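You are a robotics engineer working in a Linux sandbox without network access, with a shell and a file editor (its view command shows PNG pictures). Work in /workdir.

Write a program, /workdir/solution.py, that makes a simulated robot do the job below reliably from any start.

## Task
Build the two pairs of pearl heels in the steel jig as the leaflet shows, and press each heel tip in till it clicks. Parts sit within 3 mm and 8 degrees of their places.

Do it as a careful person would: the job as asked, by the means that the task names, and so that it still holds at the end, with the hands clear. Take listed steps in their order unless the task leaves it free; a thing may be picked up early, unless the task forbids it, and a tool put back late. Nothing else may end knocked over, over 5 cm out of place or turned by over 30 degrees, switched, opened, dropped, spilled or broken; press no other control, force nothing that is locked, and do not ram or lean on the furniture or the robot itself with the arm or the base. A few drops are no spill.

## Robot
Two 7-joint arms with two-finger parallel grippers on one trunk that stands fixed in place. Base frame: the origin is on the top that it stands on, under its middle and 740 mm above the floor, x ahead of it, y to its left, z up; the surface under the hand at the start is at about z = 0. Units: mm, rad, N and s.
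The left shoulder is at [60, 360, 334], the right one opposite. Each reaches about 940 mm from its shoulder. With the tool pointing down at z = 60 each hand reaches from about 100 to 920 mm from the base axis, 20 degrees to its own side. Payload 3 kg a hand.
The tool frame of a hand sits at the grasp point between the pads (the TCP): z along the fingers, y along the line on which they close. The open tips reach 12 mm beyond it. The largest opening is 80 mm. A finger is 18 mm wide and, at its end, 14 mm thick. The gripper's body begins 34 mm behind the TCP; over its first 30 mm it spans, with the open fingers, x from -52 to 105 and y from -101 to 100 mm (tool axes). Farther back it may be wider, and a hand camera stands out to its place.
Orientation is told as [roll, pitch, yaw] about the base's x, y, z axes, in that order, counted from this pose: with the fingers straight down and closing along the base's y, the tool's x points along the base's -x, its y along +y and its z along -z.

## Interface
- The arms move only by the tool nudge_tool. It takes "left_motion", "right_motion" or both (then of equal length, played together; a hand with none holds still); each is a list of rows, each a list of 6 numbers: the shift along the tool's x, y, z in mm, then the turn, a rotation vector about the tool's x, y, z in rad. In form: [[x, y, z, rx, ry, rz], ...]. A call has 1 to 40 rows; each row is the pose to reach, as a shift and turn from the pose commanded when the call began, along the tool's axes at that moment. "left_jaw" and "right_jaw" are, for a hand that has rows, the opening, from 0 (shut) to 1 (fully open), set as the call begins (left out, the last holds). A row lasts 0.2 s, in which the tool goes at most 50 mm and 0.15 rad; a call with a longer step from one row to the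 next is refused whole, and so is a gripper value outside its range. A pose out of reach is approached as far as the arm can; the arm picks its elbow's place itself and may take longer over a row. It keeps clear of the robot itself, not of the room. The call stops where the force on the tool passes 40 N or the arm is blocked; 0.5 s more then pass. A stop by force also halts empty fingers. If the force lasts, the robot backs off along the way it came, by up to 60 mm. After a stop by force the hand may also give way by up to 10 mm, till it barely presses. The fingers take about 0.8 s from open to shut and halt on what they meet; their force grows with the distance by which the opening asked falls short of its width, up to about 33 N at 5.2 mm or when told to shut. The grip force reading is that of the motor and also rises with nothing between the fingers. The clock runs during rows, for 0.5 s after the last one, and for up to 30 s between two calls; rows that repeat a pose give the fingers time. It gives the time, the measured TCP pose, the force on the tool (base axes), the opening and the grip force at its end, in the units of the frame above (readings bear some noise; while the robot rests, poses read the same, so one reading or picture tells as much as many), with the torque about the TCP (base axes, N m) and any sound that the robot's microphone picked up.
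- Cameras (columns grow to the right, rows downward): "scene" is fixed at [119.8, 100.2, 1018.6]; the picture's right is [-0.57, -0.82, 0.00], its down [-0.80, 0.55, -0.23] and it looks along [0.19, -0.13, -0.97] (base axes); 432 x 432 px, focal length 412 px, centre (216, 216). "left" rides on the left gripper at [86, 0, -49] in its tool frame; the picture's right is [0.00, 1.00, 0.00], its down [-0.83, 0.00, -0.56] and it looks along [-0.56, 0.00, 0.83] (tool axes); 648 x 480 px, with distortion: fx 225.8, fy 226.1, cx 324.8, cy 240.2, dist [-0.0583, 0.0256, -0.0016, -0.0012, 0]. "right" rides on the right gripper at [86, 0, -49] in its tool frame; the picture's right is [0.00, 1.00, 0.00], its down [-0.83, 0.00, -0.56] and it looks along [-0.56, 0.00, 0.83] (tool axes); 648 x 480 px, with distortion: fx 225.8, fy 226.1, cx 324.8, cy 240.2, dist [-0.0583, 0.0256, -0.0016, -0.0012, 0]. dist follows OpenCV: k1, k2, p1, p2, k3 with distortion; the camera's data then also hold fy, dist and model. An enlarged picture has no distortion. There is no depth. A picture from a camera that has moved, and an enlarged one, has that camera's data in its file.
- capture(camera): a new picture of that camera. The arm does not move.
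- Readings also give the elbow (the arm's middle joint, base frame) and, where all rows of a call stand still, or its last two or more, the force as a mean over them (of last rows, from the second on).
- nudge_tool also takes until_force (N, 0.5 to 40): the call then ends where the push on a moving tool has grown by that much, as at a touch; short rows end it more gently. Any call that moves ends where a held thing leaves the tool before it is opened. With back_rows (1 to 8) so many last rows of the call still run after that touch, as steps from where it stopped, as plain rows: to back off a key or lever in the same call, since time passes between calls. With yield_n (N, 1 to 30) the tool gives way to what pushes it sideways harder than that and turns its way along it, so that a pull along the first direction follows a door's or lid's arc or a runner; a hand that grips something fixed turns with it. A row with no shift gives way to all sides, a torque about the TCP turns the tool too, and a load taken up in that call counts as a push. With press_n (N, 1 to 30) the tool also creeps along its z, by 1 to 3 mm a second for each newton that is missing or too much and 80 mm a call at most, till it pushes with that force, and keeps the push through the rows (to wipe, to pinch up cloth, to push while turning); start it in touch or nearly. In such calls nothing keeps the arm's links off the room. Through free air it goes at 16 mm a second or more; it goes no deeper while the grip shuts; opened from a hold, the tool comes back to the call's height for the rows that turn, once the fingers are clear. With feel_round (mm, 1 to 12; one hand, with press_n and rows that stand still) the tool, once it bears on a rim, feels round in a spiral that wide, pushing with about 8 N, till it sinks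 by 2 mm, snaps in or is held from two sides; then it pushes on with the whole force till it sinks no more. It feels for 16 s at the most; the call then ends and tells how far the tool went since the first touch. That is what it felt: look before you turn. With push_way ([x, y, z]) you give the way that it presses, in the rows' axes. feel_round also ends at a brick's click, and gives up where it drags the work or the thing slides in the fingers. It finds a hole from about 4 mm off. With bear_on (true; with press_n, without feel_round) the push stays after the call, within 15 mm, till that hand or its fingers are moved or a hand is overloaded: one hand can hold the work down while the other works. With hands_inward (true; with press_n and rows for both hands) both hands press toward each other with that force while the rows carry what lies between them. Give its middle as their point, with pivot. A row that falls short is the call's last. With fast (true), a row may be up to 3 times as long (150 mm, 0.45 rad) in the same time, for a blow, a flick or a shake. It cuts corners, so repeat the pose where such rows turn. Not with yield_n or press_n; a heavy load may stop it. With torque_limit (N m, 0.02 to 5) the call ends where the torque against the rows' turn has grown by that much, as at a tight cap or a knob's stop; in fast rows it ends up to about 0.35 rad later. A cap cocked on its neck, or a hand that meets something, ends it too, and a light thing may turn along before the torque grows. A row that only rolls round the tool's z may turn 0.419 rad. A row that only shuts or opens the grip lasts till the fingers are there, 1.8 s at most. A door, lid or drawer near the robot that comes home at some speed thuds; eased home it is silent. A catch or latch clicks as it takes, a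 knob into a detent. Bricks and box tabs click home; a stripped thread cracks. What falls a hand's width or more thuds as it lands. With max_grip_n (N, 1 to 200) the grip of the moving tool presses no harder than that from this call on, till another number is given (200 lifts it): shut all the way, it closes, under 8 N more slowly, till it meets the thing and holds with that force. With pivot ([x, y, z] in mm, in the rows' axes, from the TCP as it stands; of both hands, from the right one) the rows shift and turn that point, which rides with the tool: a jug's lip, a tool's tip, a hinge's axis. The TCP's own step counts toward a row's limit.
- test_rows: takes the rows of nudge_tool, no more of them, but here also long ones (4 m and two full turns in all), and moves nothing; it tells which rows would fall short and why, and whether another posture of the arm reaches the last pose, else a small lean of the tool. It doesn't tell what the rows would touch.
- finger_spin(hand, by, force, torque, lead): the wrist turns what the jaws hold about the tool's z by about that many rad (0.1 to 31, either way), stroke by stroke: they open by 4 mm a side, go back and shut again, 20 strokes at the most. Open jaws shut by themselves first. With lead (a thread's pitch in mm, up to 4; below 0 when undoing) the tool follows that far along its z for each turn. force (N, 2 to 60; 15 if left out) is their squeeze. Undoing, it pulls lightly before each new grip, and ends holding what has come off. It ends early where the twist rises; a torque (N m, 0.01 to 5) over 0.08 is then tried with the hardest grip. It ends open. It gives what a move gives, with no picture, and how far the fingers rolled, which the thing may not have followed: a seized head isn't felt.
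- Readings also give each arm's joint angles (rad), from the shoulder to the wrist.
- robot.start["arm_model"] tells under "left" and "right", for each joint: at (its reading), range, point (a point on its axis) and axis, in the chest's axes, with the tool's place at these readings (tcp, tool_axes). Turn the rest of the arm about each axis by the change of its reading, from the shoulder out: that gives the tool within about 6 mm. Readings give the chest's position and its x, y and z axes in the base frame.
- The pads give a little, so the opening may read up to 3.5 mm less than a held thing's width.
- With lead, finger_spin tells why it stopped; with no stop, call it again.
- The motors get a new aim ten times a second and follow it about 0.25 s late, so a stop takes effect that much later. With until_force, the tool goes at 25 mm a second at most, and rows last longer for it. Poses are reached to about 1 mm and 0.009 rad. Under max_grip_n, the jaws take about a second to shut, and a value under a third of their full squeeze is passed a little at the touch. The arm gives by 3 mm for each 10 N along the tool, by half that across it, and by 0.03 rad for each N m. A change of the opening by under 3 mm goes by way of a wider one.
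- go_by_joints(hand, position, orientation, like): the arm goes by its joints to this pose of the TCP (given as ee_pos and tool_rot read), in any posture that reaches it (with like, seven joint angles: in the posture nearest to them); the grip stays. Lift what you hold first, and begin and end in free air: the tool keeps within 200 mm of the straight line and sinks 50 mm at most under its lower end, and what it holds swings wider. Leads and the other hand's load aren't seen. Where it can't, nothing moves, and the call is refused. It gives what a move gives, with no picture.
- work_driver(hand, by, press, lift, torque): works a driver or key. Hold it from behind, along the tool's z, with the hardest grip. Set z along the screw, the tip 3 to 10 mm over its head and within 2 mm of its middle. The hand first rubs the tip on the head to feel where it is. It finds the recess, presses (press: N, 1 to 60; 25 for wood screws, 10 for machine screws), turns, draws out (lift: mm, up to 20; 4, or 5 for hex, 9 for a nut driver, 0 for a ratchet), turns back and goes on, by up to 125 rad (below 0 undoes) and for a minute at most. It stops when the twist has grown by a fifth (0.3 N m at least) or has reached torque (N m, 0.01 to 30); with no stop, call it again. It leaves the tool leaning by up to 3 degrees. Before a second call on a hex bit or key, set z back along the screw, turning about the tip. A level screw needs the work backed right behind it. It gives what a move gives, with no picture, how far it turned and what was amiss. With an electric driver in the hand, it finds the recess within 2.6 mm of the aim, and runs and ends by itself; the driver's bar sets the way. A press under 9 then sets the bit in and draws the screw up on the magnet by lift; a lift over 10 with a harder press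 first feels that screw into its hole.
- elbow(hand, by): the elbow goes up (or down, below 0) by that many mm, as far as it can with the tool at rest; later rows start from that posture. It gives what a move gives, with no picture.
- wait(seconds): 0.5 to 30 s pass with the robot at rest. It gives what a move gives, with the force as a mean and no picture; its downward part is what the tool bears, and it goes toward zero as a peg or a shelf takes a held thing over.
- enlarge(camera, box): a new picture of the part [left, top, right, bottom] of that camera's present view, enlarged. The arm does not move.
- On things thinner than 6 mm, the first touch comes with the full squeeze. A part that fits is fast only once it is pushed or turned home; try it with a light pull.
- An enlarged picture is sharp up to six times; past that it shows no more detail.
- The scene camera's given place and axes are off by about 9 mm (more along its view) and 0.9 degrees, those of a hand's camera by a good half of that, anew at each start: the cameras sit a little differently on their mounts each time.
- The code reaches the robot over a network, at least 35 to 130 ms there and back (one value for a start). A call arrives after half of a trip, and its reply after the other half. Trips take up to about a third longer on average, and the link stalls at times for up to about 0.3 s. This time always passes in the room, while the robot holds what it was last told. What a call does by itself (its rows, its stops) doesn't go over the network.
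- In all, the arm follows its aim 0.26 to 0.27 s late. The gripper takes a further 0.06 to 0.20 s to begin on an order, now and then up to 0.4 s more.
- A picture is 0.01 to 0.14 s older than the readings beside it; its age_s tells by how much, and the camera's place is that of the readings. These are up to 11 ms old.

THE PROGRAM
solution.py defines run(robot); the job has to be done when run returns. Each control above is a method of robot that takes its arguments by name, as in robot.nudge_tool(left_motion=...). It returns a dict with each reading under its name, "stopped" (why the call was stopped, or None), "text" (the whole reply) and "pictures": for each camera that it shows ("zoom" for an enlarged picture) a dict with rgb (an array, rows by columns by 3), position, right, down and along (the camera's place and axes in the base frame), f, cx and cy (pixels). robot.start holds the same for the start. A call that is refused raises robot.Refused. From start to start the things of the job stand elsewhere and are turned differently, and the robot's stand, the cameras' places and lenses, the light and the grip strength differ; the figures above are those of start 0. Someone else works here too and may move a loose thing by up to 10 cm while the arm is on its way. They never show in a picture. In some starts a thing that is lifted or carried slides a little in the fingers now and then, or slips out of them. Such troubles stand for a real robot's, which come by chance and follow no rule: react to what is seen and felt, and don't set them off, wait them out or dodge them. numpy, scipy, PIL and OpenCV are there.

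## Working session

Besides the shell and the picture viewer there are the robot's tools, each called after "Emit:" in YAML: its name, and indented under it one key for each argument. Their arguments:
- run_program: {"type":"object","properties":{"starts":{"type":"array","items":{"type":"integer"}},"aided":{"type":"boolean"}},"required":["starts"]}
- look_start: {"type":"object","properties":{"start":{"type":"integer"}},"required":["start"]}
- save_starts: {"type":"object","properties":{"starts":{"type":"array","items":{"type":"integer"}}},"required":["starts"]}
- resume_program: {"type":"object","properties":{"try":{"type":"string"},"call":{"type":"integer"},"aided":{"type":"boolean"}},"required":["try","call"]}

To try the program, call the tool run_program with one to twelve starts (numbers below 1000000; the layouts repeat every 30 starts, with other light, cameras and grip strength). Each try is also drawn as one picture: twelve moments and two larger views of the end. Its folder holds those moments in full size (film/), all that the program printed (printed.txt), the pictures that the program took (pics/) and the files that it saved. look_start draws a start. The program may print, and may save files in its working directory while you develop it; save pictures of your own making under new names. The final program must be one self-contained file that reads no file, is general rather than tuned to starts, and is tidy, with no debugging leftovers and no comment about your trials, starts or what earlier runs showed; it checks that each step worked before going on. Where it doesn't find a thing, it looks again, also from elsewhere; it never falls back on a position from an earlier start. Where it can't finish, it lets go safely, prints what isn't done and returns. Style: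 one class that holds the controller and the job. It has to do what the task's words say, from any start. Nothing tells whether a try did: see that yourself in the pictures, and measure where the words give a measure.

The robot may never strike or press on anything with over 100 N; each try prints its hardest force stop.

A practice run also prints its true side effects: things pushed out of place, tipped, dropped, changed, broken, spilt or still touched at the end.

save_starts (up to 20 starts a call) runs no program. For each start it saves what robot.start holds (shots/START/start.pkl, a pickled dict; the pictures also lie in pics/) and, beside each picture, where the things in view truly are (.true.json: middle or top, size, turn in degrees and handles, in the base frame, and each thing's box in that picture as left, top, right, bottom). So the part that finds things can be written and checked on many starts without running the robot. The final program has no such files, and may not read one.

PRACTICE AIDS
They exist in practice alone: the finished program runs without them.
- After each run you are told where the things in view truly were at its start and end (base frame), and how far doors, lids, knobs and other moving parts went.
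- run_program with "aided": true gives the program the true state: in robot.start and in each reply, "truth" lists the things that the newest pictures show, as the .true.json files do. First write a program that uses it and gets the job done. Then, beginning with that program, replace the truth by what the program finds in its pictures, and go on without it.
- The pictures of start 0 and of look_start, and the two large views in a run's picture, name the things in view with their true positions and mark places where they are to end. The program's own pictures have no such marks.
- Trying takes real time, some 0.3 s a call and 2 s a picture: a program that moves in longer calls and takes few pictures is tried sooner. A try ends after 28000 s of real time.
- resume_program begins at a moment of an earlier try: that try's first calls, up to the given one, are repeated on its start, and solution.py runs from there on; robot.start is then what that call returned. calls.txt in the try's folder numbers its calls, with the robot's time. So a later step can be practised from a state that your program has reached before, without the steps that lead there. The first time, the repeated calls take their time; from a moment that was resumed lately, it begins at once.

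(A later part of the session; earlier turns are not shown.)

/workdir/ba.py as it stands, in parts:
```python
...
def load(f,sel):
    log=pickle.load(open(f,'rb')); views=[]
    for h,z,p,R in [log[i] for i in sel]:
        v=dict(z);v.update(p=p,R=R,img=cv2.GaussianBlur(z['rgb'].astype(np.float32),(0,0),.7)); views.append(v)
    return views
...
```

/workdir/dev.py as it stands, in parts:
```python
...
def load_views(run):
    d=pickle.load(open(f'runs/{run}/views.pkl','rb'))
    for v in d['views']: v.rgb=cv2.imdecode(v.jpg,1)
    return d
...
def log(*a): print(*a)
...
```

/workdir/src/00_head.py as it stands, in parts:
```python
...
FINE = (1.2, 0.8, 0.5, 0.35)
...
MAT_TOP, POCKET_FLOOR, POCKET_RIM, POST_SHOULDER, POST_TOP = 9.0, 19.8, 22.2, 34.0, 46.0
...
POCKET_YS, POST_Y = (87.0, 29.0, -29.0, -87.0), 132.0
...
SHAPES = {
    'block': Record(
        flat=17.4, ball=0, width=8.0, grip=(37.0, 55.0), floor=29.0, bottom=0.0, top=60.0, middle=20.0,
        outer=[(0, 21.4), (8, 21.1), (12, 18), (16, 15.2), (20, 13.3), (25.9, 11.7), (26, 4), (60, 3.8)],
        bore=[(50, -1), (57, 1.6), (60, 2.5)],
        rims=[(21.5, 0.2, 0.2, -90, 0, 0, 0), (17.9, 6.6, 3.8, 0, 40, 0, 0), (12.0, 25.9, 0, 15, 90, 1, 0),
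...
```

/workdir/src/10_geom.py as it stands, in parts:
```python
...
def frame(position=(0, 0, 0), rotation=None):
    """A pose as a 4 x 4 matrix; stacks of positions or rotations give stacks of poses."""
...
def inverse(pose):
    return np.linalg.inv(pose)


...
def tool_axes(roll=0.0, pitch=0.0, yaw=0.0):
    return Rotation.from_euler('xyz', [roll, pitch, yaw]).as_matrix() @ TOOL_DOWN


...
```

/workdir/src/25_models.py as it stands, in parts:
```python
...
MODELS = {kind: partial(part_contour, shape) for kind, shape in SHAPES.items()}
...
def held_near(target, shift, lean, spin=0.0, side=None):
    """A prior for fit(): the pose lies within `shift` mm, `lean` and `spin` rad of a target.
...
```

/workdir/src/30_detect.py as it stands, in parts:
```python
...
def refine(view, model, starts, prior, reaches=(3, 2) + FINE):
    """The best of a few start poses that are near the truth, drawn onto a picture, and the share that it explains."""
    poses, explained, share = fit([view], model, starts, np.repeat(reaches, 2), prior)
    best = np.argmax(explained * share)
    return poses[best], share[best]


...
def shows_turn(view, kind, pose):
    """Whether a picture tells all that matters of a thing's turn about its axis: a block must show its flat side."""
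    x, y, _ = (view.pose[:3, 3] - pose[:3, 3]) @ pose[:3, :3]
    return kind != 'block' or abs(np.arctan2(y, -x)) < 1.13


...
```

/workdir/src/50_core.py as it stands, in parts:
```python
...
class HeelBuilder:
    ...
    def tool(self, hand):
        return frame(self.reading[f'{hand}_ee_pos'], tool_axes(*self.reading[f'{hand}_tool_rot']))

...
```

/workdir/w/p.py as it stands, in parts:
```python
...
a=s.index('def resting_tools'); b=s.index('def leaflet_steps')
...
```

```bash
cd /workdir && sed -n '36,84p' runs/023_start4/log.txt | cut -c1-200; echo; sed -n '165,200p' runs/023_start4/log.txt | cut -c1-200; cat w/show.py
```

```text
block silver [ 436.33 -110.3     9.13] [-0.  0.  1.] 0.74
pearl grey [ 491.36 -194.35   22.  ] [ 0. -0.  1.] 0.63
tip black [151.05 102.05  17.33] [ 0. -0.  1.] 0.86
pearl white [319.02 -66.14  21.92] [-0.  0.  1.] 0.78
block pink [186.61 345.72   9.14] [0. 0. 1.] 0.69
tip black [207.68 224.94  26.41] [-0.  0.  1.] 0.76
pearl white [483.46 365.23  21.83] [-0.  0.  1.] 0.71
block silver [364.63 487.21   8.99] [-0.  0.  1.] 0.68
ring silver [134.89 443.36   4.03] [-0.1   0.01  0.99] 0.49
tip black [238.31 442.22  26.42] [-0. -0.  1.] 0.82
pearl grey [292.35 462.49  22.08] [ 0. -0.  1.] 0.62
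ring gold [175.41 263.24   7.96] [-0.45  0.03  0.89] 0.52
== CHECKPOINT 75 ready cpu 84
  76 go l t 149 [400.2, 218.6, 197.5] [0.223, 0.234, 0.326] F [0.9, -1.2, -0.2] w 80.1 0.0   
  77 go l t 152 [145.7, -114.8, 159.0] [0.002, -0.003, 0.094] F [0.0, 0.1, -0.9] w 80.1 0.1   
  83 nu l t 159 [145.1, -115.4, 159.1] [0.0, -0.002, 0.042] F [-0.5, 0.0, 1.1] w 80.1 0.1   
  85 nu l t 162 [146.1, -115.1, 94.1] [0.0, -0.002, 0.042] F [-0.5, -0.2, 0.7] w 22.4 0.1 {'until_force': 10, 'left_jaw': 0.28}  
take block pink trust 0.54 sup 0.37 [ 145.13 -115.26   20.32] [-0.25  0.01  0.44] [ 0. -0.  1.] cost 2.89 True
  87 nu l t 165 [145.3, -114.8, 71.5] [0.0, -0.001, 0.044] F [0.3, 0.4, -1.4] w 22.4 0.0 {'until_force': 8}  
  88 nu l t 166 [145.3, -115.9, 65.0] [0.0, -0.002, 0.042] F [-0.2, 0.2, 0.3] w 22.4 0.0 {'until_force': 8}  
  89 nu l t 168 [145.2, -115.7, 57.0] [0.0, -0.002, 0.044] F [-0.5, 0.4, 0.3] w 22.4 0.1 {'until_force': 8}  
  90 nu l t 169 [144.6, -116.1, 49.6] [0.0, -0.002, 0.044] F [0.6, -0.6, 0.8] w 22.4 0.0 {'until_force': 5}  
at [-0.3  -0.84 -0.16]
  91 nu l t 170 [144.6, -116.0, 49.5] [0.0, -0.002, 0.044] F [0.6, 0.0, 0.5] w 7.8 21.3 {'left_jaw': 0.0}  
  92 nu l t 173 [144.9, -114.3, 158.4] [0.0, -0.002, 0.044] F [0.8, 0.5, -0.4] w 7.8 20.9   
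== CHECKPOINT 92 taken cpu 98
  93 go l t 178 [350.8, 191.2, 159.3] [-0.004, -0.003, -1.398] F [0.1, 1.1, -0.2] w 7.8 20.8   
load block share 0.74 [-0.05  0.05 49.14] d [0.14 0.03 0.4 ] turn [-2.14 12.51 -0.04]
  97 nu l t 179 [350.7, 191.4, 158.9] [-0.005, -0.013, -1.398] F [0.3, 0.7, -0.2] w 7.8 21.4   
  99 nu l t 182 [350.7, 190.9, 87.3] [-0.007, -0.018, -1.4] F [-0.3, 0.1, 0.6] w 7.8 20.8 {'until_force': 8}  
load block share 0.73 [-0.02  0.02 49.4 ] d [ 0.02 -0.03  0.26] turn [ 0.27  8.41 -0.05]
base jig share 0.52 [-0.5  -0.09 -0.07]
  102 nu l t 184 [350.2, 192.0, 83.9] [0.002, -0.026, -1.398] F [-0.5, -0.2, 0.0] w 7.8 21.1 {'until_force': 8}  
  103 nu l t 185 [350.1, 192.3, 79.1] [0.0, -0.024, -1.398] F [0.2, -0.3, -0.1] w 7.8 20.8 {'until_force': 8}  
  104 nu l t 186 [350.7, 192.2, 75.1] [0.002, -0.026, -1.398] F [-0.7, -0.8, 0.1] w 7.8 21.2 {'until_force': 8}  
  105 nu l t 187 [350.7, 192.4, 74.2] [0.002, -0.026, -1.398] F [0.3, 0.0, -0.9] w 7.8 20.4 {'until_force': 8}  
  106 nu l t 188 [350.2, 192.0, 71.8] [0.0, -0.026, -1.398] F [-0.9, -0.9, 1.6] w 7.8 20.5 {'until_force': 4.0} stopped in row 5 (left hand): FORCE 
peck block 0 [ 0.03 -0.18  0.3 ]
  107 nu l t 190 [348.8, 192.3, 72.2] [-0.007, -0.024, -1.398] F [-0.3, -0.4, -0.2] w 7.8 21.2 {'until_force': 4.2} stopped in row 5 (left hand): FORCE 
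peck block 1 [-1.73  0.16  0.7 ]
  108 nu l t 192 [350.3, 191.7, 72.4] [0.0, -0.025, -1.403] F [0.4, 0.4, -0.1] w 7.9 21.0 {'until_force': 4.4} stopped in row 6 (left hand): FORCE 
peck block 2 [ 0.11 -0.44  0.9 ]
  109 nu l t 193 [351.0, 192.6, 71.1] [-0.002, -0.025, -1.405] F [0.2, 0.2, -0.9] w 7.8 20.9 {'until_force': 4.6} stopped in row 6 (left hand): FORCE 
peck block 3 [ 0.71  0.45 -0.4 ]
  110 nu l t 195 [349.8, 192.0, 72.1] [-0.002, -0.024, -1.396] F [-0.5, 0.3, 1.2] w 7.9 21.7 {'until_force': 4.8} stopped in row 6 (left hand): FORCE 
peck block 4 [-0.49 -0.1   0.6 ]
  111 nu l t 197 [350.0, 191.8, 71.9] [-0.003, -0.026, -1.396] F [-1.2, 1.4, 6.7] w 7.9 21.0 {'until_force': 5.0} stopped in row 5 (left hand): FORCE 
peck block 5 [-0.32 -0.41  0.4 ]
  112 nu l t 198 [350.1, 192.4, 71.8] [-0.007, -0.019, -1.4] F [0.1, 0.9, 2.4] w 7.9 20.6 {'until_force': 5.2} stopped in row 6 (left hand): FORCE 

peck block 0 [0.27 0.19 0.91]
  263 nu l t 506 [352.7, 191.3, 70.6] [0.004, 0.266, -0.193] F [-0.1, -0.4, -0.1] w 7.8 20.9 {'until_force': 4.2} stopped in row 6 (left hand): FORCE 
peck block 1 [-0.19  0.8   0.92]
  264 nu l t 507 [352.2, 191.1, 70.0] [-0.005, 0.255, -0.204] F [-1.2, 0.3, -0.3] w 7.8 21.3 {'until_force': 4.4} stopped in row 6 (left hand): FORCE 
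peck block 2 [-0.26  0.11  0.3 ]
  265 nu l t 509 [353.2, 191.6, 71.3] [0.002, 0.265, -0.194] F [-1.3, 0.0, 0.6] w 7.7 20.9 {'until_force': 4.6} stopped in row 5 (left hand): FORCE 
peck block 3 [0.34 1.   1.62]
  266 nu l t 511 [352.3, 191.6, 67.4] [-0.007, 0.264, -0.204] F [-0.8, -0.1, 1.5] w 7.7 21.0 {'until_force': 4.8} stopped in row 7 (left hand): FORCE 
peck block 4 [-0.6   0.6  -2.28]
in [-0.6   0.6   0.12]
  267 nu l t 513 [352.3, 191.6, 67.4] [-0.007, 0.264, -0.204] F [-0.8, 0.7, 0.0] w 16.6 0.0 {'left_jaw': 0.21}  
  268 nu l t 514 [351.3, 190.2, 112.1] [-0.005, 0.263, -0.204] F [0.3, 0.3, -0.3] w 16.6 0.1   
placed block share 0.76 [ 0.1   0.36 -0.29] lean 0.001
  270 nu l t 516 [352.2, 190.5, 149.3] [-0.007, 0.264, -0.204] F [-0.4, 1.6, 0.2] w 16.6 0.0   
  271 nu l t 517 [352.2, 190.5, 149.2] [-0.007, 0.264, -0.204] F [-0.1, -0.4, -0.1] w 79.4 0.0 {'left_jaw': 1.0}  
== CHECKPOINT 271 done cpu 259
  272 go l t 521 [192.0, 345.5, 168.3] [-0.005, 0.956, 0.009] F [0.2, -0.6, 0.6] w 79.4 0.0   
  278 nu l t 525 [192.3, 345.5, 168.2] [-0.002, 0.958, 0.024] F [-0.1, -0.4, 0.3] w 79.4 0.0   
  280 nu l t 528 [191.7, 346.1, 103.1] [-0.002, 0.958, 0.024] F [-0.1, -0.2, -0.3] w 21.7 0.0 {'until_force': 10, 'left_jaw': 0.28}  
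take block pink trust 0.81 sup 0.44 [187.31 346.    29.14] [-0.04  0.02  0.41] [-0.  0.  1.] cost 6.75 True
  282 nu l t 531 [191.5, 346.0, 82.0] [-0.002, 0.958, 0.024] F [-0.1, 0.3, 0.8] w 21.7 0.0 {'until_force': 8}  
  283 nu l t 532 [192.4, 345.9, 72.0] [-0.002, 0.958, 0.024] F [0.5, -0.3, -0.4] w 21.7 0.1 {'until_force': 8}  
  284 nu l t 534 [192.2, 346.8, 65.6] [-0.002, 0.958, 0.024] F [-0.2, 0.4, 0.0] w 21.7 0.1 {'until_force': 8}  
  285 nu l t 535 [193.2, 346.0, 58.7] [-0.002, 0.958, 0.024] F [-0.2, 0.2, -0.6] w 21.7 0.1 {'until_force': 5}  
at [ 1.07 -0.16 -0.3 ]
  286 nu l t 536 [192.9, 345.9, 58.5] [-0.002, 0.958, 0.024] F [-0.5, 0.1, -0.7] w 7.2 20.8 {'left_jaw': 0.0}  
  287 nu l t 539 [192.9, 347.5, 168.8] [-0.002, 0.958, 0.024] F [-0.9, 0.5, -0.9] w 7.1 20.6   
== CHECKPOINT 287 taken cpu 265
  288 go l t 541 [356.0, 135.4, 159.1] [-0.004, 0.962, 0.485] F [-0.4, -0.3, 0.4] w 7.2 21.0   
load block share 0.68 [-36.27   0.22  32.79] d [0.55 0.21 0.06] turn [-59.28  -1.14  34.81]
  292 nu l t 542 [355.9, 137.2, 158.7] [-0.003, 0.962, 0.552] F [-0.2, -0.1, 0.0] w 7.2 20.6   
  294 nu l t 546 [355.6, 136.8, 85.9] [-0.009, 0.96, 0.55] F [0.2, 0.3, -0.9] w 7.1 21.0 {'until_force': 8}  
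load block share 0.78 [-36.19   0.31  32.78] d [ 0.08  0.09 -0.01] turn [-0.71  0.59 -1.02]
base jig share 0.70 [0.3  0.05 0.1 ]
  297 nu l t 547 [356.6, 136.7, 81.9] [-0.009, 0.96, 0.55] F [0.0, 0.3, 0.1] w 7.1 20.8 {'until_force': 8}  
  298 nu l t 548 [356.4, 136.7, 78.1] [-0.009, 0.96, 0.55] F [0.2, -0.2, 0.2] w 7.1 20.7 {'until_force': 8}  
from dev import *
import sys
d=load_views(sys.argv[1]); a,b=int(sys.argv[2]),int(sys.argv[3])
V=[v for v in d['views'] if a<=v.n<=b and (len(sys.argv)<6 or v.by in sys.argv[5].split(','))]
sc=float(sys.argv[4]) if len(sys.argv)>4 else .8
show(V,'v/a.png',int(2.5/sc),sc)
```

```bash
cd /workdir && for r in runs/023_* runs/019_*; do echo "$r: $(awk '/^peck/{k=$2;n=$3} /^in /{printf "%s%d ",substr(k,1,1),n}' $r/log.txt)"; done
```

```text
runs/023_start1: b4 b0 b4 b1 k0 r0 r0 p3 p0 p0 p0 r0 r0 t0 t2 t0 t1 
runs/023_start12: b3 b3 b2 b0 k0 r0 r0 p0 p0 p0 p0 r0 r0 t0 t0 t0 t0 
runs/023_start16: b9 b0 b4 b1 k0 r0 r0 p0 p0 p0 p0 r0 r0 t0 t0 t0 t0 
runs/023_start3: b0 b4 b1 b5 k0 r0 r0 p0 p0 p0 p0 r0 r0 t0 t0 t0 t0 
runs/023_start4: b15 b4 b0 b7 b1 k0 r0 r3 p0 p3 p0 p0 r0 r0 t0 t0 t0 t11 
runs/023_start6: b4 b0 b4 b2 k0 r0 r0 p0 p0 p0 p0 r0 r0 t0 t0 t0 t0 
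runs/019_start11: b0 b0 b15 b7 k0 r0 r0 p0 p0 p0 p0 r0 r0 t0 t10 t0 t0 
runs/019_start12: b2 b0 b10 b1 k0 r0 
runs/019_start15: b3 b2 b1 b2 k0 r0 r0 p0 p0 p0 p0 r1 r0 t0 t0 t0 t0 
runs/019_start16: b4 
runs/019_start3: b0 b0 b0 b2 k0 r0 r0 p0 p0 p0 p0 r0 
runs/019_start4: b4 b0 b1 b6 k0 r0 
runs/019_start5: b4 b4 b15 b15 k0 r0 r0 p0 p0 p0 p0 r0 r0 t1 t1 t0 t0 
runs/019_start6: b1 b3 b2 b4 k0 r0 r0 p0 p0 p0 p0 r0 
```

```bash
cd /workdir && export OMP_NUM_THREADS=1 OPENBLAS_NUM_THREADS=1; cat > w/pk.py <<'E'
from dev import *
import re,sys
num=lambda s:[float(x) for x in re.findall(r'-?\d+\.?\d*(?:e-?\d+)?',s)]
kind=sys.argv[1]; D=[]
for r in sorted(sum([glob.glob('runs/%s_*'%p) for p in sys.argv[2:]],[])):
    pk=[]; base=None
    for l in open(r+'/log.txt'):
        if l.startswith('  ') and ' nu ' in l: m=re.findall(r'\[([^\]]*)\]',l); rot=num(m[1]); hand=l.split()[2]; feel='feel_round' in l
        if l.startswith('base'): base=num(l); pk=[]
        if l.startswith('peck '+kind): pk.append(num(l)[1:])
        if l.startswith('in ') and pk:
            o=np.array(num(l)); R=tool_axes(yaw=rot[2]); 
            print(r[5:],hand,'n',len(pk),'feel' if feel else '','in',o,'tool',(o@R)[:2],'rot',rot,'base',base)
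            D.append(Record(run=r,pk=np.array(pk),o=o,R=R,feel=feel)); pk=[]
im=np.full((600,1200,3),255,np.uint8)
for k in (0,1):
    for g in range(-2,3): cv2.line(im,(600*k+300+100*g,0),(600*k+300+100*g,600),(200,200,200)); cv2.line(im,(0,300+100*g),(1200,300+100*g),(200,200,200))
for d in D:
    for j,p in enumerate(d.pk):
        ok=j==len(d.pk)-1 and not d.feel
        for k,q in enumerate((p,p@d.R)): cv2.circle(im,(int(600*k+300+100*q[0]),int(300-100*q[1])),4,(0,160,0) if ok else (0,0,255),-1 if ok else 1)
cv2.imwrite('v/a.png',im)
E
./py w/pk.py block 017 018 019 020 023
```

```text
017_start1 r n 2  in [-0.81  0.74 -0.21] tool [1.04 0.34] rot [0.002, -0.002, -0.426] base [0.74, 0.39, -0.14, -0.4]
017_start1 l n 5  in [-0.62 -0.34  0.14] tool [ 0.63 -0.32] rot [0.0, -0.016, 0.025] base [0.63, 0.19, 0.09, -0.13]
017_start1 l n 11  in [-0.28  0.38 -0.06] tool [0.47 0.  ] rot [0.007, -0.016, -0.932] base [0.51, -0.03, -0.03, 0.05]
017_start1 l n 4  in [-0.63  0.18  0.19] tool [0.46 0.46] rot [0.0, 0.244, 0.506] base [0.48, 0.27, 0.04, -0.66]
017_start2 r n 1  in [0.74 0.11 0.23] tool [0.65 0.38] rot [-0.003, -0.276, -2.463] base [0.48, -0.14, 0.16, -0.42]
017_start2 r n 2  in [ 0.49 -0.03 -0.43] tool [-0.12 -0.48] rot [0.005, 0.515, 1.257] base [0.75, 0.33, 0.13, -0.34]
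017_start2 r n 2  in [0.16 0.06 0.06] tool [-0.17  0.02] rot [0.007, 0.517, 0.251] base [0.7, 0.22, -0.17, -0.65]
017_start2 r n 4  in [ 0.04  0.29 -0.09] tool [-0.    0.29] rot [0.0, 0.518, -0.124] base [0.57, 0.02, -0.15, -0.29]
017_start7 r n 1  in [-0.04  0.14 -0.35] tool [-0.09  0.11] rot [-0.002, 0.246, 0.944] base [0.7, -0.05, 0.05, -0.29]
017_start7 l n 10  in [-0.39 -0.17 -0.04] tool [ 0.43 -0.01] rot [-0.004, -0.002, 0.389] base [0.67, 0.04, -0.42, -0.03]
017_start7 l n 1  in [-0.31 -0.07 -0.03] tool [ 0.29 -0.14] rot [0.0, -0.005, -0.232] base [0.63, -0.09, 0.19, -0.35]
017_start7 r n 5  in [-0.36  0.18 -0.6 ] tool [ 0.38 -0.14] rot [-0.001, -0.005, -0.82] base [0.5, 0.14, -0.09, 0.16]
017_start8 r n 1  in [-0.24  0.07 -0.01] tool [ 0.21 -0.13] rot [0.003, -0.011, -0.834] base [0.68, -0.03, 0.08, -0.07]
017_start8 r n 4  in [ 0.28 -0.26 -0.27] tool [ 0.   -0.38] rot [0.005, 0.246, 0.832] base [0.73, -0.2, -0.1, -0.18]
017_start8 r n 2  in [-0.13 -0.91 -0.66] tool [ 0.72 -0.57] rot [0.0, 0.249, 0.757] base [0.69, -0.09, 0.02, -0.04]
017_start8 r n 2  in [-0.09 -0.13 -0.24] tool [0.15 0.03] rot [-0.002, -0.021, 1.187] base [0.55, 0.02, -0.04, -0.22]
019_start11 l n 1  in [-0.15 -0.48 -0.12] tool [ 0.31 -0.4 ] rot [-0.004, -0.017, 0.349] base [0.66, 0.07, -0.4, -0.08]
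019_start11 r n 1  in [-0.04  0.12 -0.64] tool [0.01 0.13] rot [0.0, 0.513, 0.27] base [0.71, 0.07, 0.22, 0.04]
019_start11 r n 16 feel in [-0.35 -0.89 -0.1 ] tool [0.81 0.51] rot [-0.017, -0.26, 1.764] base [0.42, -0.6, 0.18, 0.22]
019_start11 r n 8  in [-0.01 -0.74  0.57] tool [-0.62 -0.4 ] rot [0.012, 0.781, -1.017] base [0.59, 0.08, 1.25, -0.71]
019_start12 r n 3  in [-0.23 -0.18  0.12] tool [ 0.09 -0.28] rot [0.009, -0.007, -0.592] base [0.69, 0.5, 0.16, -0.49]
019_start12 r n 1  in [ 0.07 -0.68 -0.32] tool [ 0.67 -0.13] rot [0.002, 0.249, 1.489] base [0.64, -0.16, 0.45, -0.46]
019_start12 r n 11  in [ 0.76 -0.25  0.15] tool [ 0.08 -0.8 ] rot [0.009, -0.01, 1.349] base [0.61, -0.15, 0.33, -0.45]
019_start12 l n 2  in [-0.33  0.4  -0.31] tool [0.3  0.43] rot [-0.003, -0.264, 0.082] base [0.39, -0.57, 0.01, -0.33]
019_start15 r n 4  in [-1.08  0.64  0.24] tool [ 1.2  -0.38] rot [0.0, -0.003, -0.84] base [0.72, 0.32, -0.06, -0.09]
019_start15 l n 3  in [-0.13 -0.03 -0.12] tool [ 0.07 -0.12] rot [0.0, -0.005, -0.819] base [0.6, 0.24, -0.05, -0.22]
019_start15 l n 2  in [-0.46  0.69 -0.01] tool [0.55 0.62] rot [0.002, -0.006, -0.143] base [0.6, 0.36, -0.21, -0.07]
019_start15 l n 3  in [-0.23  0.19  0.21] tool [0.1  0.28] rot [-0.007, -0.005, 0.529] base [0.42, 0.27, 0.13, -0.43]
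019_start16 l n 5  in [-1.18  0.11 -0.13] tool [1.02 0.61] rot [0.003, -0.012, 0.443] base [0.66, 0.54, -0.57, -0.1]
019_start3 r n 1  in [-0.15  0.15 -0.33] tool [0.21 0.01] rot [0.007, -0.012, -0.742] base [0.69, -0.07, 0.06, 0.07]
019_start3 r n 1  in [ 0.15 -0.01 -0.68] tool [-0.13  0.07] rot [-0.002, 0.515, -0.581] base [0.73, -0.03, -0.02, 0.43]
019_start3 r n 1  in [-0.13 -0.12  0.05] tool [ 0.14 -0.11] rot [0.012, 0.527, 0.075] base [0.72, 0.17, -0.09, -0.16]
019_start3 r n 3  in [ 0.57 -0.63 -0.3 ] tool [-0.82  0.21] rot [0.007, 0.778, -1.081] base [0.56, 0.03, 0.45, -0.25]
019_start4 l n 5  in [-0.23  0.77  0.43] tool [ 0.8  -0.08] rot [-0.005, -0.01, -1.377] base [0.49, -0.16, 0.17, -0.16]
019_start4 r n 1  in [-0.34  0.14 -0.38] tool [0.17 0.32] rot [0.002, 0.244, 0.691] base [0.7, -0.24, -0.38, -0.02]
019_start4 r n 2  in [-0.21 -0.09 -0.53] tool [ 0.18 -0.14] rot [0.002, -0.002, -0.243] base [0.63, -0.25, 0.37, -0.05]
019_start4 l n 7  in [-0.38  0.42 -0.1 ] tool [0.56 0.07] rot [0.0, -0.278, -0.708] base [0.4, -0.64, 0.13, 0.08]
019_start5 l n 5  in [-0.3  -0.59 -0.41] tool [ 0.52 -0.42] rot [0.0, -0.019, 0.422] base [0.68, 0.36, -0.33, -0.08]
019_start5 l n 5  in [-0.62 -0.26  0.3 ] tool [0.64 0.21] rot [-0.002, 0.004, 0.721] base [0.6, 0.25, -0.38, -0.16]
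019_start5 l n 16 feel in [ 0.7  -1.05 -0.27] tool [ 0.99 -0.79] rot [-0.035, -0.522, 1.487] base [0.35, -0.0, -0.0, -0.0]
019_start5 r n 16  in [-0.33 -1.8   0.03] tool [1.82 0.15] rot [-0.008, -0.277, 1.471] base [0.51, 0.28, 0.45, -0.16]
019_start6 r n 2  in [-0.5   0.25 -0.03] tool [0.54 0.13] rot [-0.002, -0.003, -0.225] base [0.68, -0.3, -0.27, 0.17]
019_start6 l n 4  in [-0.72  0.07  0.33] tool [ 0.61 -0.39] rot [-0.002, 0.002, -0.66] base [0.64, -0.17, 0.04, -0.13]
019_start6 l n 3  in [-0.68  0.28 -0.08] tool [0.37 0.63] rot [-0.002, 0.257, 0.646] base [0.64, 0.15, -0.33, 0.15]
019_start6 r n 5  in [ 0.44  0.02 -0.13] tool [-0.24  0.37] rot [0.003, 0.002, -0.951] base [0.44, -0.31, 0.09, -0.17]
023_start1 r n 5  in [-0.32 -0.31  0.07] tool [ 0.33 -0.3 ] rot [-0.002, -0.014, 0.03] base [0.72, -0.07, -0.09, -0.14]
023_start1 l n 1  in [-0.48  0.03  0.04] tool [0.48 0.05] rot [-0.004, -0.012, 0.051] base [0.64, -0.01, -0.07, -0.05]
023_start1 l n 5  in [-0.62  0.14 -0.51] tool [ 0.57 -0.28] rot [-0.005, -0.002, -0.681] base [0.54, 0.18, -0.27, 0.59]
023_start1 l n 2  in [-0.36  0.42 -0.13] tool [0.16 0.53] rot [-0.002, 0.25, 0.424] base [0.46, 0.33, -0.35, -0.38]
023_start12 r n 4  in [0.09 0.32 0.28] tool [0.13 0.3 ] rot [0.0, -0.003, -0.691] base [0.69, 0.45, -0.01, -0.52]
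023_start12 r n 4  in [ 0.46 -0.3   0.03] tool [ 0.35 -0.42] rot [-0.002, 0.246, 1.681] base [0.64, -0.1, 0.34, -0.71]
023_start12 r n 3  in [-0.85 -1.01  0.56] tool [ 1.3 -0.2] rot [-0.004, -0.01, 0.719] base [0.57, 0.44, 0.38, -0.09]
023_start12 l n 1  in [ 0.61 -0.32 -0.56] tool [0.62 0.3 ] rot [-0.005, 0.794, 3.112] base [0.52, -0.35, 0.2, 0.11]
023_start16 r n 10  in [-0.3   0.39 -0.31] tool [ 0.49 -0.  ] rot [0.0, -0.003, -0.92] base [0.66, 0.46, 0.45, -0.07]
023_start16 r n 1  in [-0.13  0.09  0.12] tool [0.08 0.14] rot [-0.013, 0.876, 0.442] base [0.72, -0.05, 0.25, 0.22]
023_start16 r n 5  in [-0.43  0.1  -0.23] tool [0.44 0.06] rot [-0.002, 0.004, -0.094] base [0.62, -0.22, 0.22, -0.13]
023_start16 r n 2  in [ 0.93 -1.82  0.21] tool [-2.02  0.3 ] rot [-0.005, 0.543, -1.244] base [0.68, -0.19, 0.92, -0.74]
023_start3 r n 1  in [-0.31  0.34 -0.04] tool [0.46 0.06] rot [0.003, -0.012, -0.705] base [0.69, -0.35, -0.04, -0.25]
023_start3 r n 5  in [-0.69  0.24 -0.78] tool [ 0.72 -0.13] rot [0.003, 0.516, -0.515] base [0.73, 0.43, -0.06, 0.26]
023_start3 r n 2  in [0.76 0.62 0.22] tool [0.52 0.83] rot [-0.002, -0.014, -1.447] base [0.58, -0.07, 0.25, -0.41]
023_start3 r n 6  in [ 0.16 -0.23 -0.58] tool [-0.27  0.07] rot [-0.005, 0.789, -1.227] base [0.6, -0.17, 0.8, -0.11]
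023_start4 l n 16 feel in [-0.13 10.09 -4.29] tool [9.91 1.9 ] rot [0.035, -0.007, -1.368] base [0.52, -0.5, -0.09, -0.07]
023_start4 l n 5  in [-0.6   0.6   0.12] tool [0.71 0.47] rot [-0.007, 0.264, -0.204] base [0.77, 0.06, 0.07, 0.13]
023_start4 l n 1  in [ 0.08 -0.27  0.05] tool [ 0.07 -0.27] rot [-0.007, 0.96, 0.551] base [0.7, 0.3, 0.05, 0.1]
023_start4 l n 8  in [-0.65 -0.66 -0.05] tool [ 0.92 -0.14] rot [-0.001, 0.0, 0.642] base [0.58, 0.22, -0.25, -0.26]
023_start4 l n 2  in [-0.41  0.15 -0.34] tool [ 0.41 -0.14] rot [-0.002, -0.271, -0.667] base [0.42, -0.14, 0.38, -0.11]
023_start6 r n 5  in [-0.46  0.09 -0.45] tool [0.42 0.2 ] rot [-0.003, -0.014, 0.244] base [0.65, -0.04, 0.1, -0.05]
023_start6 l n 1  in [ 0.64  0.08 -0.12] tool [0.45 0.46] rot [-0.002, 0.515, -2.215] base [0.64, 0.07, -0.28, -0.14]
023_start6 l n 5  in [-0.54  0.3  -0.22] tool [0.34 0.52] rot [0.0, 0.257, 0.489] base [0.63, -0.06, 0.05, 0.08]
023_start6 r n 3  in [ 0.01 -0.22 -0.98] tool [-0.18 -0.13] rot [0.0, -0.005, -0.889] base [0.43, 0.1, 0.15, -0.08]
```

View /workdir/v/a.png

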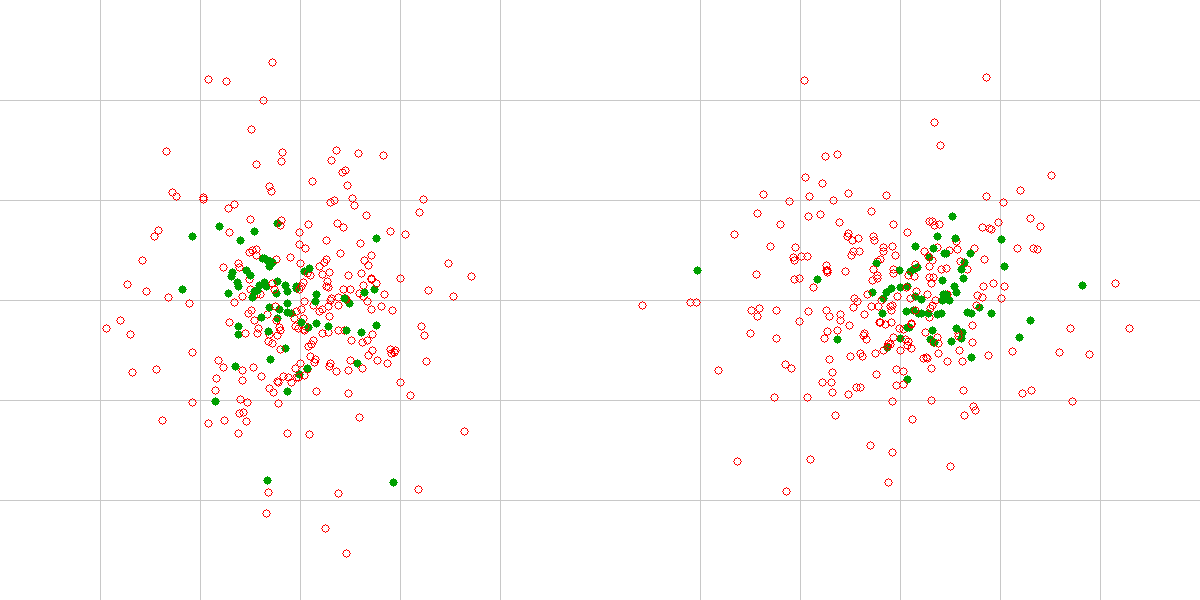

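```bash
cd /workdir && cat src/25_models.py | sed -n 1,110p; grep -n "def held_near" -A22 src/*.py; grep -n "def refine" -A14 src/*.py
```

```text
def straight(start, end, count):
    """Points along a line; the material lies to its left."""
    start, end = np.array(start, float), np.array(end, float)
    way = unit(end - start)
    points = start + (end - start) * ((np.arange(count) + 0.5) / count)[:, None]
    return points, np.tile([way[1], -way[0]], (count, 1)), np.full(count, np.linalg.norm(end - start) / count)


def hollow(y, radius, count, span=np.pi):
    """Points round a hole on the y axis."""
    azimuth = span * (2 * (np.arange(count) + 0.5) / count - 1)
    around = np.c_[np.cos(azimuth), np.sin(azimuth)]
    return (0, y) + radius * around, -around, np.full(count, 2 * span * radius / count)


def level_edges(*edges):
    """A model out of (outline, z, rise of the two faces' normals, crease, polarity)."""
    table = np.vstack([np.c_[points, np.full(len(points), z), outward, 0 * length, length, np.tile(rest, (len(points), 1))]
                       for (points, outward, length), z, *rest in edges])

    def contour(eye):
        low, high, crease, polarity = table[:, 7:].T
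        return edge_points(eye, table[:, :3], table[:, 3:6], low, high, 0 * low, crease > 0) + (polarity, table[:, 6])
    return contour


def jig_model(pockets=POCKET_YS):
    walls = [straight((-30, 116), (-30, -116), 60), straight((30, -116), (30, 116), 60),
             straight((-28, -116), (28, -116), 14), straight((28, 116), (-28, 116), 14)]
    for y in pockets:
        walls += [hollow(y, POCKET_RADIUS, 40, 2.35), straight((-POCKET_FLAT, y - 10), (-POCKET_FLAT, y + 10), 8)]
    label = [straight((-44.2, 108), (-44.2, 8), 24), straight((-32, 8), (-32, 108), 24),
             straight((-44, 8), (-33, 8), 5), straight((-33, 108), (-44, 108), 5)]
    return level_edges(*[(wall, POCKET_RIM, 0, 90, 0, 1) for wall in walls],
                       *[(wall, POCKET_FLOOR, -1, 1, 1, -1) for wall in walls],
                       *[(side, POCKET_FLOOR - 0.4, 89, 91, 1, 0) for side in label])


def keeper_model():
    x, y, z = KEEPER_HALF
    sides = [straight((-x, y - 8), (-x, 8 - y), 56), straight((x, 8 - y), (x, y - 8), 56),
             straight((8 - x, -y), (x - 8, -y), 10), straight((x - 8, y), (8 - x, y), 10)]
    holes = [hollow(at, 17.1, 32) for at in POCKET_YS]
    eyes = [hollow(at, 4.5, 14) for at in (POST_Y, -POST_Y)]
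    return level_edges(*[(edge, z, 0, 90, 1, 0) for edge in sides + holes + eyes],
                       *[(edge, -z, -90, 0, 0, 0) for edge in sides + holes])


MODELS = {kind: partial(part_contour, shape) for kind, shape in SHAPES.items()}
MODELS.update(keeper=keeper_model(), jig=jig_model())


def model_above(kind, height):
    """The model of what shows of a thing over that height."""
    def contour(eye):
        points, across, seen, polarity, length = MODELS[kind](eye)
        return points, across, seen & (points[..., 2] > height), polarity, length
    return contour


def held_near(target, shift, lean, spin=0.0, side=None):
    """A prior for fit(): the pose lies within `shift` mm, `lean` and `spin` rad of a target.

    These count along the target's axes, or with its y axis turned toward `side`.
    """
    weights = 1 / np.r_[np.broadcast_to(shift, 3), np.broadcast_to(lean, 2), spin or np.inf]
    axes = (target if side is None else spun_toward(target, side))[:3, :3].T

    def equations(poses):
        rows = np.zeros((len(poses), 6, 6))
        rows[:, :3, :3], rows[:, 3:, 3:] = axes, axes
        twist = turn_vector(target[:3, :3] @ np.swapaxes(poses[:, :3, :3], 1, 2)) if spin else np.cross(poses[:, :3, 2], axes[2])
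        gap = np.c_[(target[:3, 3] - poses[:, :3, 3]) @ axes.T, twist @ axes.T]
        return rows * weights[:, None], gap * weights
    return equations


def calibrate(views, mount, jig, reaches):
    """The camera's true mount on the tool and the jig's pose, from pictures of the jig taken from several sides."""
    for reach in reaches:
        rows, offset, clarity = [], [], []
        for view in views:
            view.pose = view.tool @ mount
            found = measure(view, MODELS['jig'], jig[None], reach)
            points, across = carry(inverse(view.pose), found.points), found.across @ view.pose[:3, :3]
            rows.append(np.c_[-across, -np.cross(points, across),
                              found.across, np.cross(found.points - jig[:3, 3], found.across)])
            offset.append(found.offset)
            clarity.append(found.clarity)
        rows, offset, clarity = np.vstack(rows), np.concatenate(offset), np.concatenate(clarity)
        stiffness = np.array([0.2, 0.2, 0.2, 1e4, 1e4, 1e4, 0.01, 0.01, 300, 3e7, 3e7, 100]) * max(1, reach) ** 2
        wanted = np.r_[np.zeros(8), -jig[2, 3], np.cross(jig[:3, 2], UP)[:2], 0]
        miss = offset
        for spread in (0.6, 0.4, 0.3, 0.3):
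            weight = clarity / (1 + (miss / (spread * reach)) ** 2) ** 2
            step = np.linalg.solve(rows.T @ (rows * weight[:, None]) + np.diag(stiffness),
                                   rows.T @ (weight * offset) + stiffness * wanted)
            miss = offset - rows @ step
        mount = mount @ frame(step[:3], turn(step[3:6]))
        jig = frame(jig[:3, 3] + step[6:9], turn(step[9:]) @ jig[:3, :3])
    for view in views:
        view.pose = view.tool @ mount
    return mount, jig, np.mean((clarity > 0.4) & (abs(miss) < 0.3))


def top_view(view, corner, size, pixel, height):
    """The picture laid onto a level plane (rows along x, columns along y), and where it has content."""
    x, y = np.meshgrid(*(start + np.arange(0, length, pixel) for start, length in zip(corner, size)), indexing='ij')
src/25_models.py:63:def held_near(target, shift, lean, spin=0.0, side=None):
src/25_models.py-64-    """A prior for fit(): the pose lies within `shift` mm, `lean` and `spin` rad of a target.
src/25_models.py-65-
src/25_models.py-66-    These count along the target's axes, or with its y axis turned toward `side`.
src/25_models.py-67-    """
src/25_models.py-68-    weights = 1 / np.r_[np.broadcast_to(shift, 3), np.broadcast_to(lean, 2), spin or np.inf]
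src/25_models.py-69-    axes = (target if side is None else spun_toward(target, side))[:3, :3].T
src/25_models.py-70-
src/25_models.py-71-    def equations(poses):
src/25_models.py-72-        rows = np.zeros((len(poses), 6, 6))
src/25_models.py-73-        rows[:, :3, :3], rows[:, 3:, 3:] = axes, axes
src/25_models.py-74-        twist = turn_vector(target[:3, :3] @ np.swapaxes(poses[:, :3, :3], 1, 2)) if spin else np.cross(poses[:, :3, 2], axes[2])
src/25_models.py-75-        gap = np.c_[(target[:3, 3] - poses[:, :3, 3]) @ axes.T, twist @ axes.T]
src/25_models.py-76-        return rows * weights[:, None], gap * weights
src/25_models.py-77-    return equations
src/25_models.py-78-
src/25_models.py-79-
src/25_models.py-80-def calibrate(views, mount, jig, reaches):
src/25_models.py-81-    """The camera's true mount on the tool and the jig's pose, from pictures of the jig taken from several sides."""
src/25_models.py-82-    for reach in reaches:
src/25_models.py-83-        rows, offset, clarity = [], [], []
src/25_models.py-84-        for view in views:
src/25_models.py-85-            view.pose = view.tool @ mount
src/30_detect.py:116:def refine(view, model, starts, prior, reaches=(3, 2) + FINE):
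src/30_detect.py-117-    """The best of a few start poses that are near the truth, drawn onto a picture, and the share that it explains."""
src/30_detect.py-118-    poses, explained, share = fit([view], model, starts, np.repeat(reaches, 2), prior)
src/30_detect.py-119-    best = np.argmax(explained * share)
src/30_detect.py-120-    return poses[best], share[best]
src/30_detect.py-121-
src/30_detect.py-122-
src/30_detect.py-123-def tilted_axes(kind):
src/30_detect.py-124-    """The directions that a resting part's axis may have."""
src/30_detect.py-125-    axes = sphere_directions({'ring': 150, 'pearl': 300, 'block': 250, 'tip': 100}[kind])
src/30_detect.py-126-    if kind == 'block':
src/30_detect.py-127-        leaning = sphere_directions(1200)
src/30_detect.py-128-        return np.vstack([leaning[leaning[:, 2] > 0.9], axes[(axes[:, 2] < 0.2) & (axes[:, 2] > -0.5)]])
src/30_detect.py-129-    return axes[axes[:, 2] > {'ring': 0.6, 'pearl': 0.0, 'tip': -1.0}[kind]]
src/30_detect.py-130-
```

```bash
cd /workdir && export OMP_NUM_THREADS=1 OPENBLAS_NUM_THREADS=1; cat > w/c.py <<'E'
from dev import *
import re,sys,copy
num=lambda s:[float(x) for x in re.findall(r'-?\d+\.?\d*(?:e-?\d+)?',s)]
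C=[]
for r in sorted(sum([glob.glob('runs/%s_*'%p) for p in ('019','023')],[])):
    d=load_views(r[5:]); pk=[]
    for l in open(r+'/log.txt'):
        if l.startswith('  ') and ' nu ' in l: n=int(l.split()[0]); m=re.findall(r'\[([^\]]*)\]',l); tool=frame(num(m[0]),tool_axes(*num(m[1]))); feel='feel_round' in l
        if l.startswith('base'): pk=[]
        if l.startswith('peck block'): pk.append(num(l)[1:])
        if l.startswith('in ') and pk:
            V=[v for v in d['views'] if v.n<n]; L=[v for v in V if v.by=='study_load'][-2:]; S=[v for v in V if v.by=='study_seat'][-1]
            C.append(Record(run=r,n=n,tool=tool,o=np.array(num(l)),feel=feel,pecks=len(pk),L=L,S=S,jig=d['jig'])); pk=[]
pickle.dump(C,open('w/ins.pkl','wb')); print(len(C))
E
./py w/c.py; cat > w/d.py <<'E'
from dev import *
import copy
C=pickle.load(open('w/ins.pkl','rb'))
def trial(shape,lean0=0.02,second=True,jigm=None,shift=(3,1,3),jprior=1,verbose=False):
    model=partial(part_contour,shape); R=[]
    for c in C:
        if abs(c.o).max()>5: continue
        grip=c.L[0].held[1]
        for v in c.L[:1+second]:
            e=v.tool@grip; spin=0 if shows_turn(v,'block',e) else 0.002
            p,sh=refine(v,model,[e],held_near(e,shift,(lean0,0.1),spin,v.tool[:3,1]),(1.2,.8,.5,.35)); grip=inverse(v.tool)@p
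        if jigm is None: j=c.S.fits[0][1]
        else: j,_=refine(c.S,jigm,c.jig,held_near(c.jig,jprior,0.001,0.002),(2,)+FINE)
        at=(c.tool@grip)[:3,3]; err=(j-c.jig)[:3,3]
        loc=(at-err-c.jig[:3,3])@c.jig[:3,:3]; loc[1]-=POCKET_YS[np.argmin(abs(loc[1]-np.array(POCKET_YS)))]; loc[2]-=POCKET_FLOOR
        yaw=np.arctan2(-c.tool[0,1],c.tool[1,1]); t=loc@tool_axes(yaw=yaw); R.append(np.r_[loc,t[:2],sh,np.arcsin(c.tool[2,0]),c.pecks])
        if verbose: print(c.run,R[-1])
    R=np.array(R); return 'mean %s sd %s rms %.3f'%(R[:,:6].mean(0),R[:,:5].std(0),np.sqrt((R[:,:2]**2).sum(1).mean()))
def var(dr=0,tube=0,flat=0,sh=0):
    s=copy.deepcopy(SHAPES['block']); s.flat+=flat
    s.rims=[(r[0]+(dr if k<2 else sh if k==2 else tube if k in(3,5) else 0),)+tuple(r[1:]) for k,r in enumerate(s.rims)]
    s.flanks=[(f[0]+(dr if f[0]>10 else tube),)+tuple(f[1:]) for f in s.flanks]; return s
if __name__=='__main__':
    print('base',trial(var()))
    for dr in (.1,.2,.3): print('dr',dr,trial(var(dr,flat=dr)))
    print('lean',trial(var(),0.004))
    print('sh',trial(var(sh=.15)))
    print('jig stiff',trial(var(),jigm=MODELS['jig'],jprior=.02))
E
./py w/d.py
```

```text
54
base mean [-0.19 -0.05 -0.09  0.37  0.05  0.7 ] sd [0.45 0.47 0.34 0.45 0.35] rms 0.682
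dr 0.1 mean [-0.1  -0.06 -0.22  0.22  0.05  0.71] sd [0.4  0.43 0.35 0.43 0.35] rms 0.594
dr 0.2 mean [-0.03 -0.07 -0.29  0.08  0.05  0.69] sd [0.37 0.4  0.38 0.41 0.36] rms 0.553
dr 0.3 mean [ 0.07 -0.06 -0.37 -0.07  0.06  0.65] sd [0.37 0.39 0.48 0.4  0.36] rms 0.545
lean mean [-0.17 -0.05 -0.11  0.36  0.05  0.69] sd [0.48 0.47 0.35 0.47 0.37] rms 0.695
sh mean [-0.17 -0.06 -0.18  0.35  0.04  0.65] sd [0.46 0.47 0.39 0.45 0.37] rms 0.685
jig stiff mean [-0.17  0.02 -0.23  0.39  0.05  0.7 ] sd [0.45 0.5  0.31 0.4  0.4 ] rms 0.693
```

```bash
cd /workdir && export OMP_NUM_THREADS=1 OPENBLAS_NUM_THREADS=1; ./py w/show.py 023_start4 436 457 0.6; grep -h -A1 -B3 "^at " runs/023_*/log.txt runs/019_*/log.txt | grep "jaw': 0.0" | awk '{print}' | sed -E 's/.*t [0-9]+ \[[^,]*, [^,]*, ([^]]*)\] \[([^]]*)\] F (\[[^]]*\]) w ([^ ]*) ([^ ]*) .*/\1 \4 \5 \3 \2/' | sort -n | head -40
```

```text
12.3 27.6 40.0 [0.1, -0.1, 0.0] 0.0, 0.0, -2.639
12.4 28.6 28.5 [-0.2, 0.1, -0.6] -0.004, -0.001, -2.663
15.1 23.4 41.1 [-0.7, 0.5, -0.8] 0.0, -0.265, -1.911
15.7 23.5 41.8 [0.9, 0.5, -0.4] 0.002, 0.262, -0.058
16.4 23.2 26.8 [-0.1, -0.8, 0.0] 0.002, 0.609, -1.564
16.7 27.8 41.0 [-0.8, 0.2, -0.1] 0.002, 0.736, -0.308
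17.2 23.3 20.9 [-0.4, -0.6, -1.0] -0.003, 0.787, 0.255
17.3 28.0 40.4 [0.8, -0.5, 0.0] -0.002, 0.785, -0.318
17.4 0.2 31.5 [-0.6, 0.0, 0.2] 0.003, -0.262, -1.703
17.5 28.0 25.5 [-0.4, 0.5, 0.1] -0.002, 0.52, 0.236
17.5 28.0 39.7 [0.0, 0.3, -1.0] 0.002, 0.525, 0.873
19.0 28.2 27.7 [0.8, 1.4, -0.1] -0.004, 0.892, 0.012
19.1 28.0 25.2 [0.3, -0.4, 0.5] -0.009, -0.489, 3.124
19.3 16.9 39.7 [-0.1, -0.1, 0.0] 0.002, 0.003, -1.595
20.8 17.2 41.0 [0.4, 0.2, 0.6] 0.004, 0.0, -2.889
20.9 23.2 24.0 [-0.3, 0.2, 0.3] 0.0, 0.059, -0.058
21.2 24.0 21.2 [-0.2, -0.1, 0.5] 0.0, 0.0, -1.328
21.2 25.7 0.0 [0.6, 0.3, -0.4] 0.0, 0.0, -1.902
21.3 23.6 40.0 [-0.8, -0.9, 3.3] 0.0, 0.0, -2.88
21.3 23.8 27.6 [-0.6, -0.1, -0.1] -0.003, 0.0, 0.818
21.3 23.8 39.5 [0.2, -0.7, -0.7] 0.0, -0.002, -1.649
21.3 28.1 23.3 [0.7, 0.0, -1.1] -0.002, 0.0, -1.129
21.4 23.8 39.7 [-3.1, -1.7, 0.7] -0.072, 0.264, 0.01
21.4 24.0 21.0 [0.3, -0.1, 0.2] -0.136, -0.286, 2.965
21.4 24.1 26.5 [0.3, 0.5, 0.6] -0.002, -0.004, -0.29
21.4 27.8 29.2 [-0.5, 0.1, -0.1] 0.0, -0.002, 0.784
21.5 24.0 21.3 [0.6, -0.5, -0.1] 0.003, 0.004, -1.325
21.5 28.3 26.7 [-0.4, 0.6, 0.5] 0.002, -0.003, -2.73
21.7 23.7 27.6 [0.1, 0.2, 0.2] 0.0, -0.002, -1.177
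21.7 23.8 40.7 [0.6, 0.6, 1.5] 0.002, -0.001, -0.277
21.7 23.9 28.8 [0.0, -0.2, -0.1] 0.0, 0.003, -0.192
21.7 28.4 25.1 [0.1, 0.0, -0.4] -0.001, -0.003, -0.496
21.8 23.8 21.1 [-0.3, -0.7, 0.0] 0.0, 0.002, -1.836
21.8 23.9 25.0 [-0.2, 0.5, 0.1] -0.004, 0.0, -1.353
21.8 27.9 26.5 [-0.2, -0.3, 0.6] 0.002, -0.002, -0.726
21.8 28.2 28.6 [-0.7, 1.1, 0.2] 0.002, -0.002, -0.524
21.9 23.9 27.1 [-0.4, 0.5, 0.0] -0.002, 0.0, -1.59
21.9 24.1 24.9 [0.4, -0.3, 0.6] -0.002, 0.002, -0.838
21.9 28.0 39.6 [0.7, 0.7, -0.3] 0.003, -0.002, 0.021
21.9 28.2 21.1 [-0.4, -0.2, 0.8] 0.0, 0.0, 1.578
```

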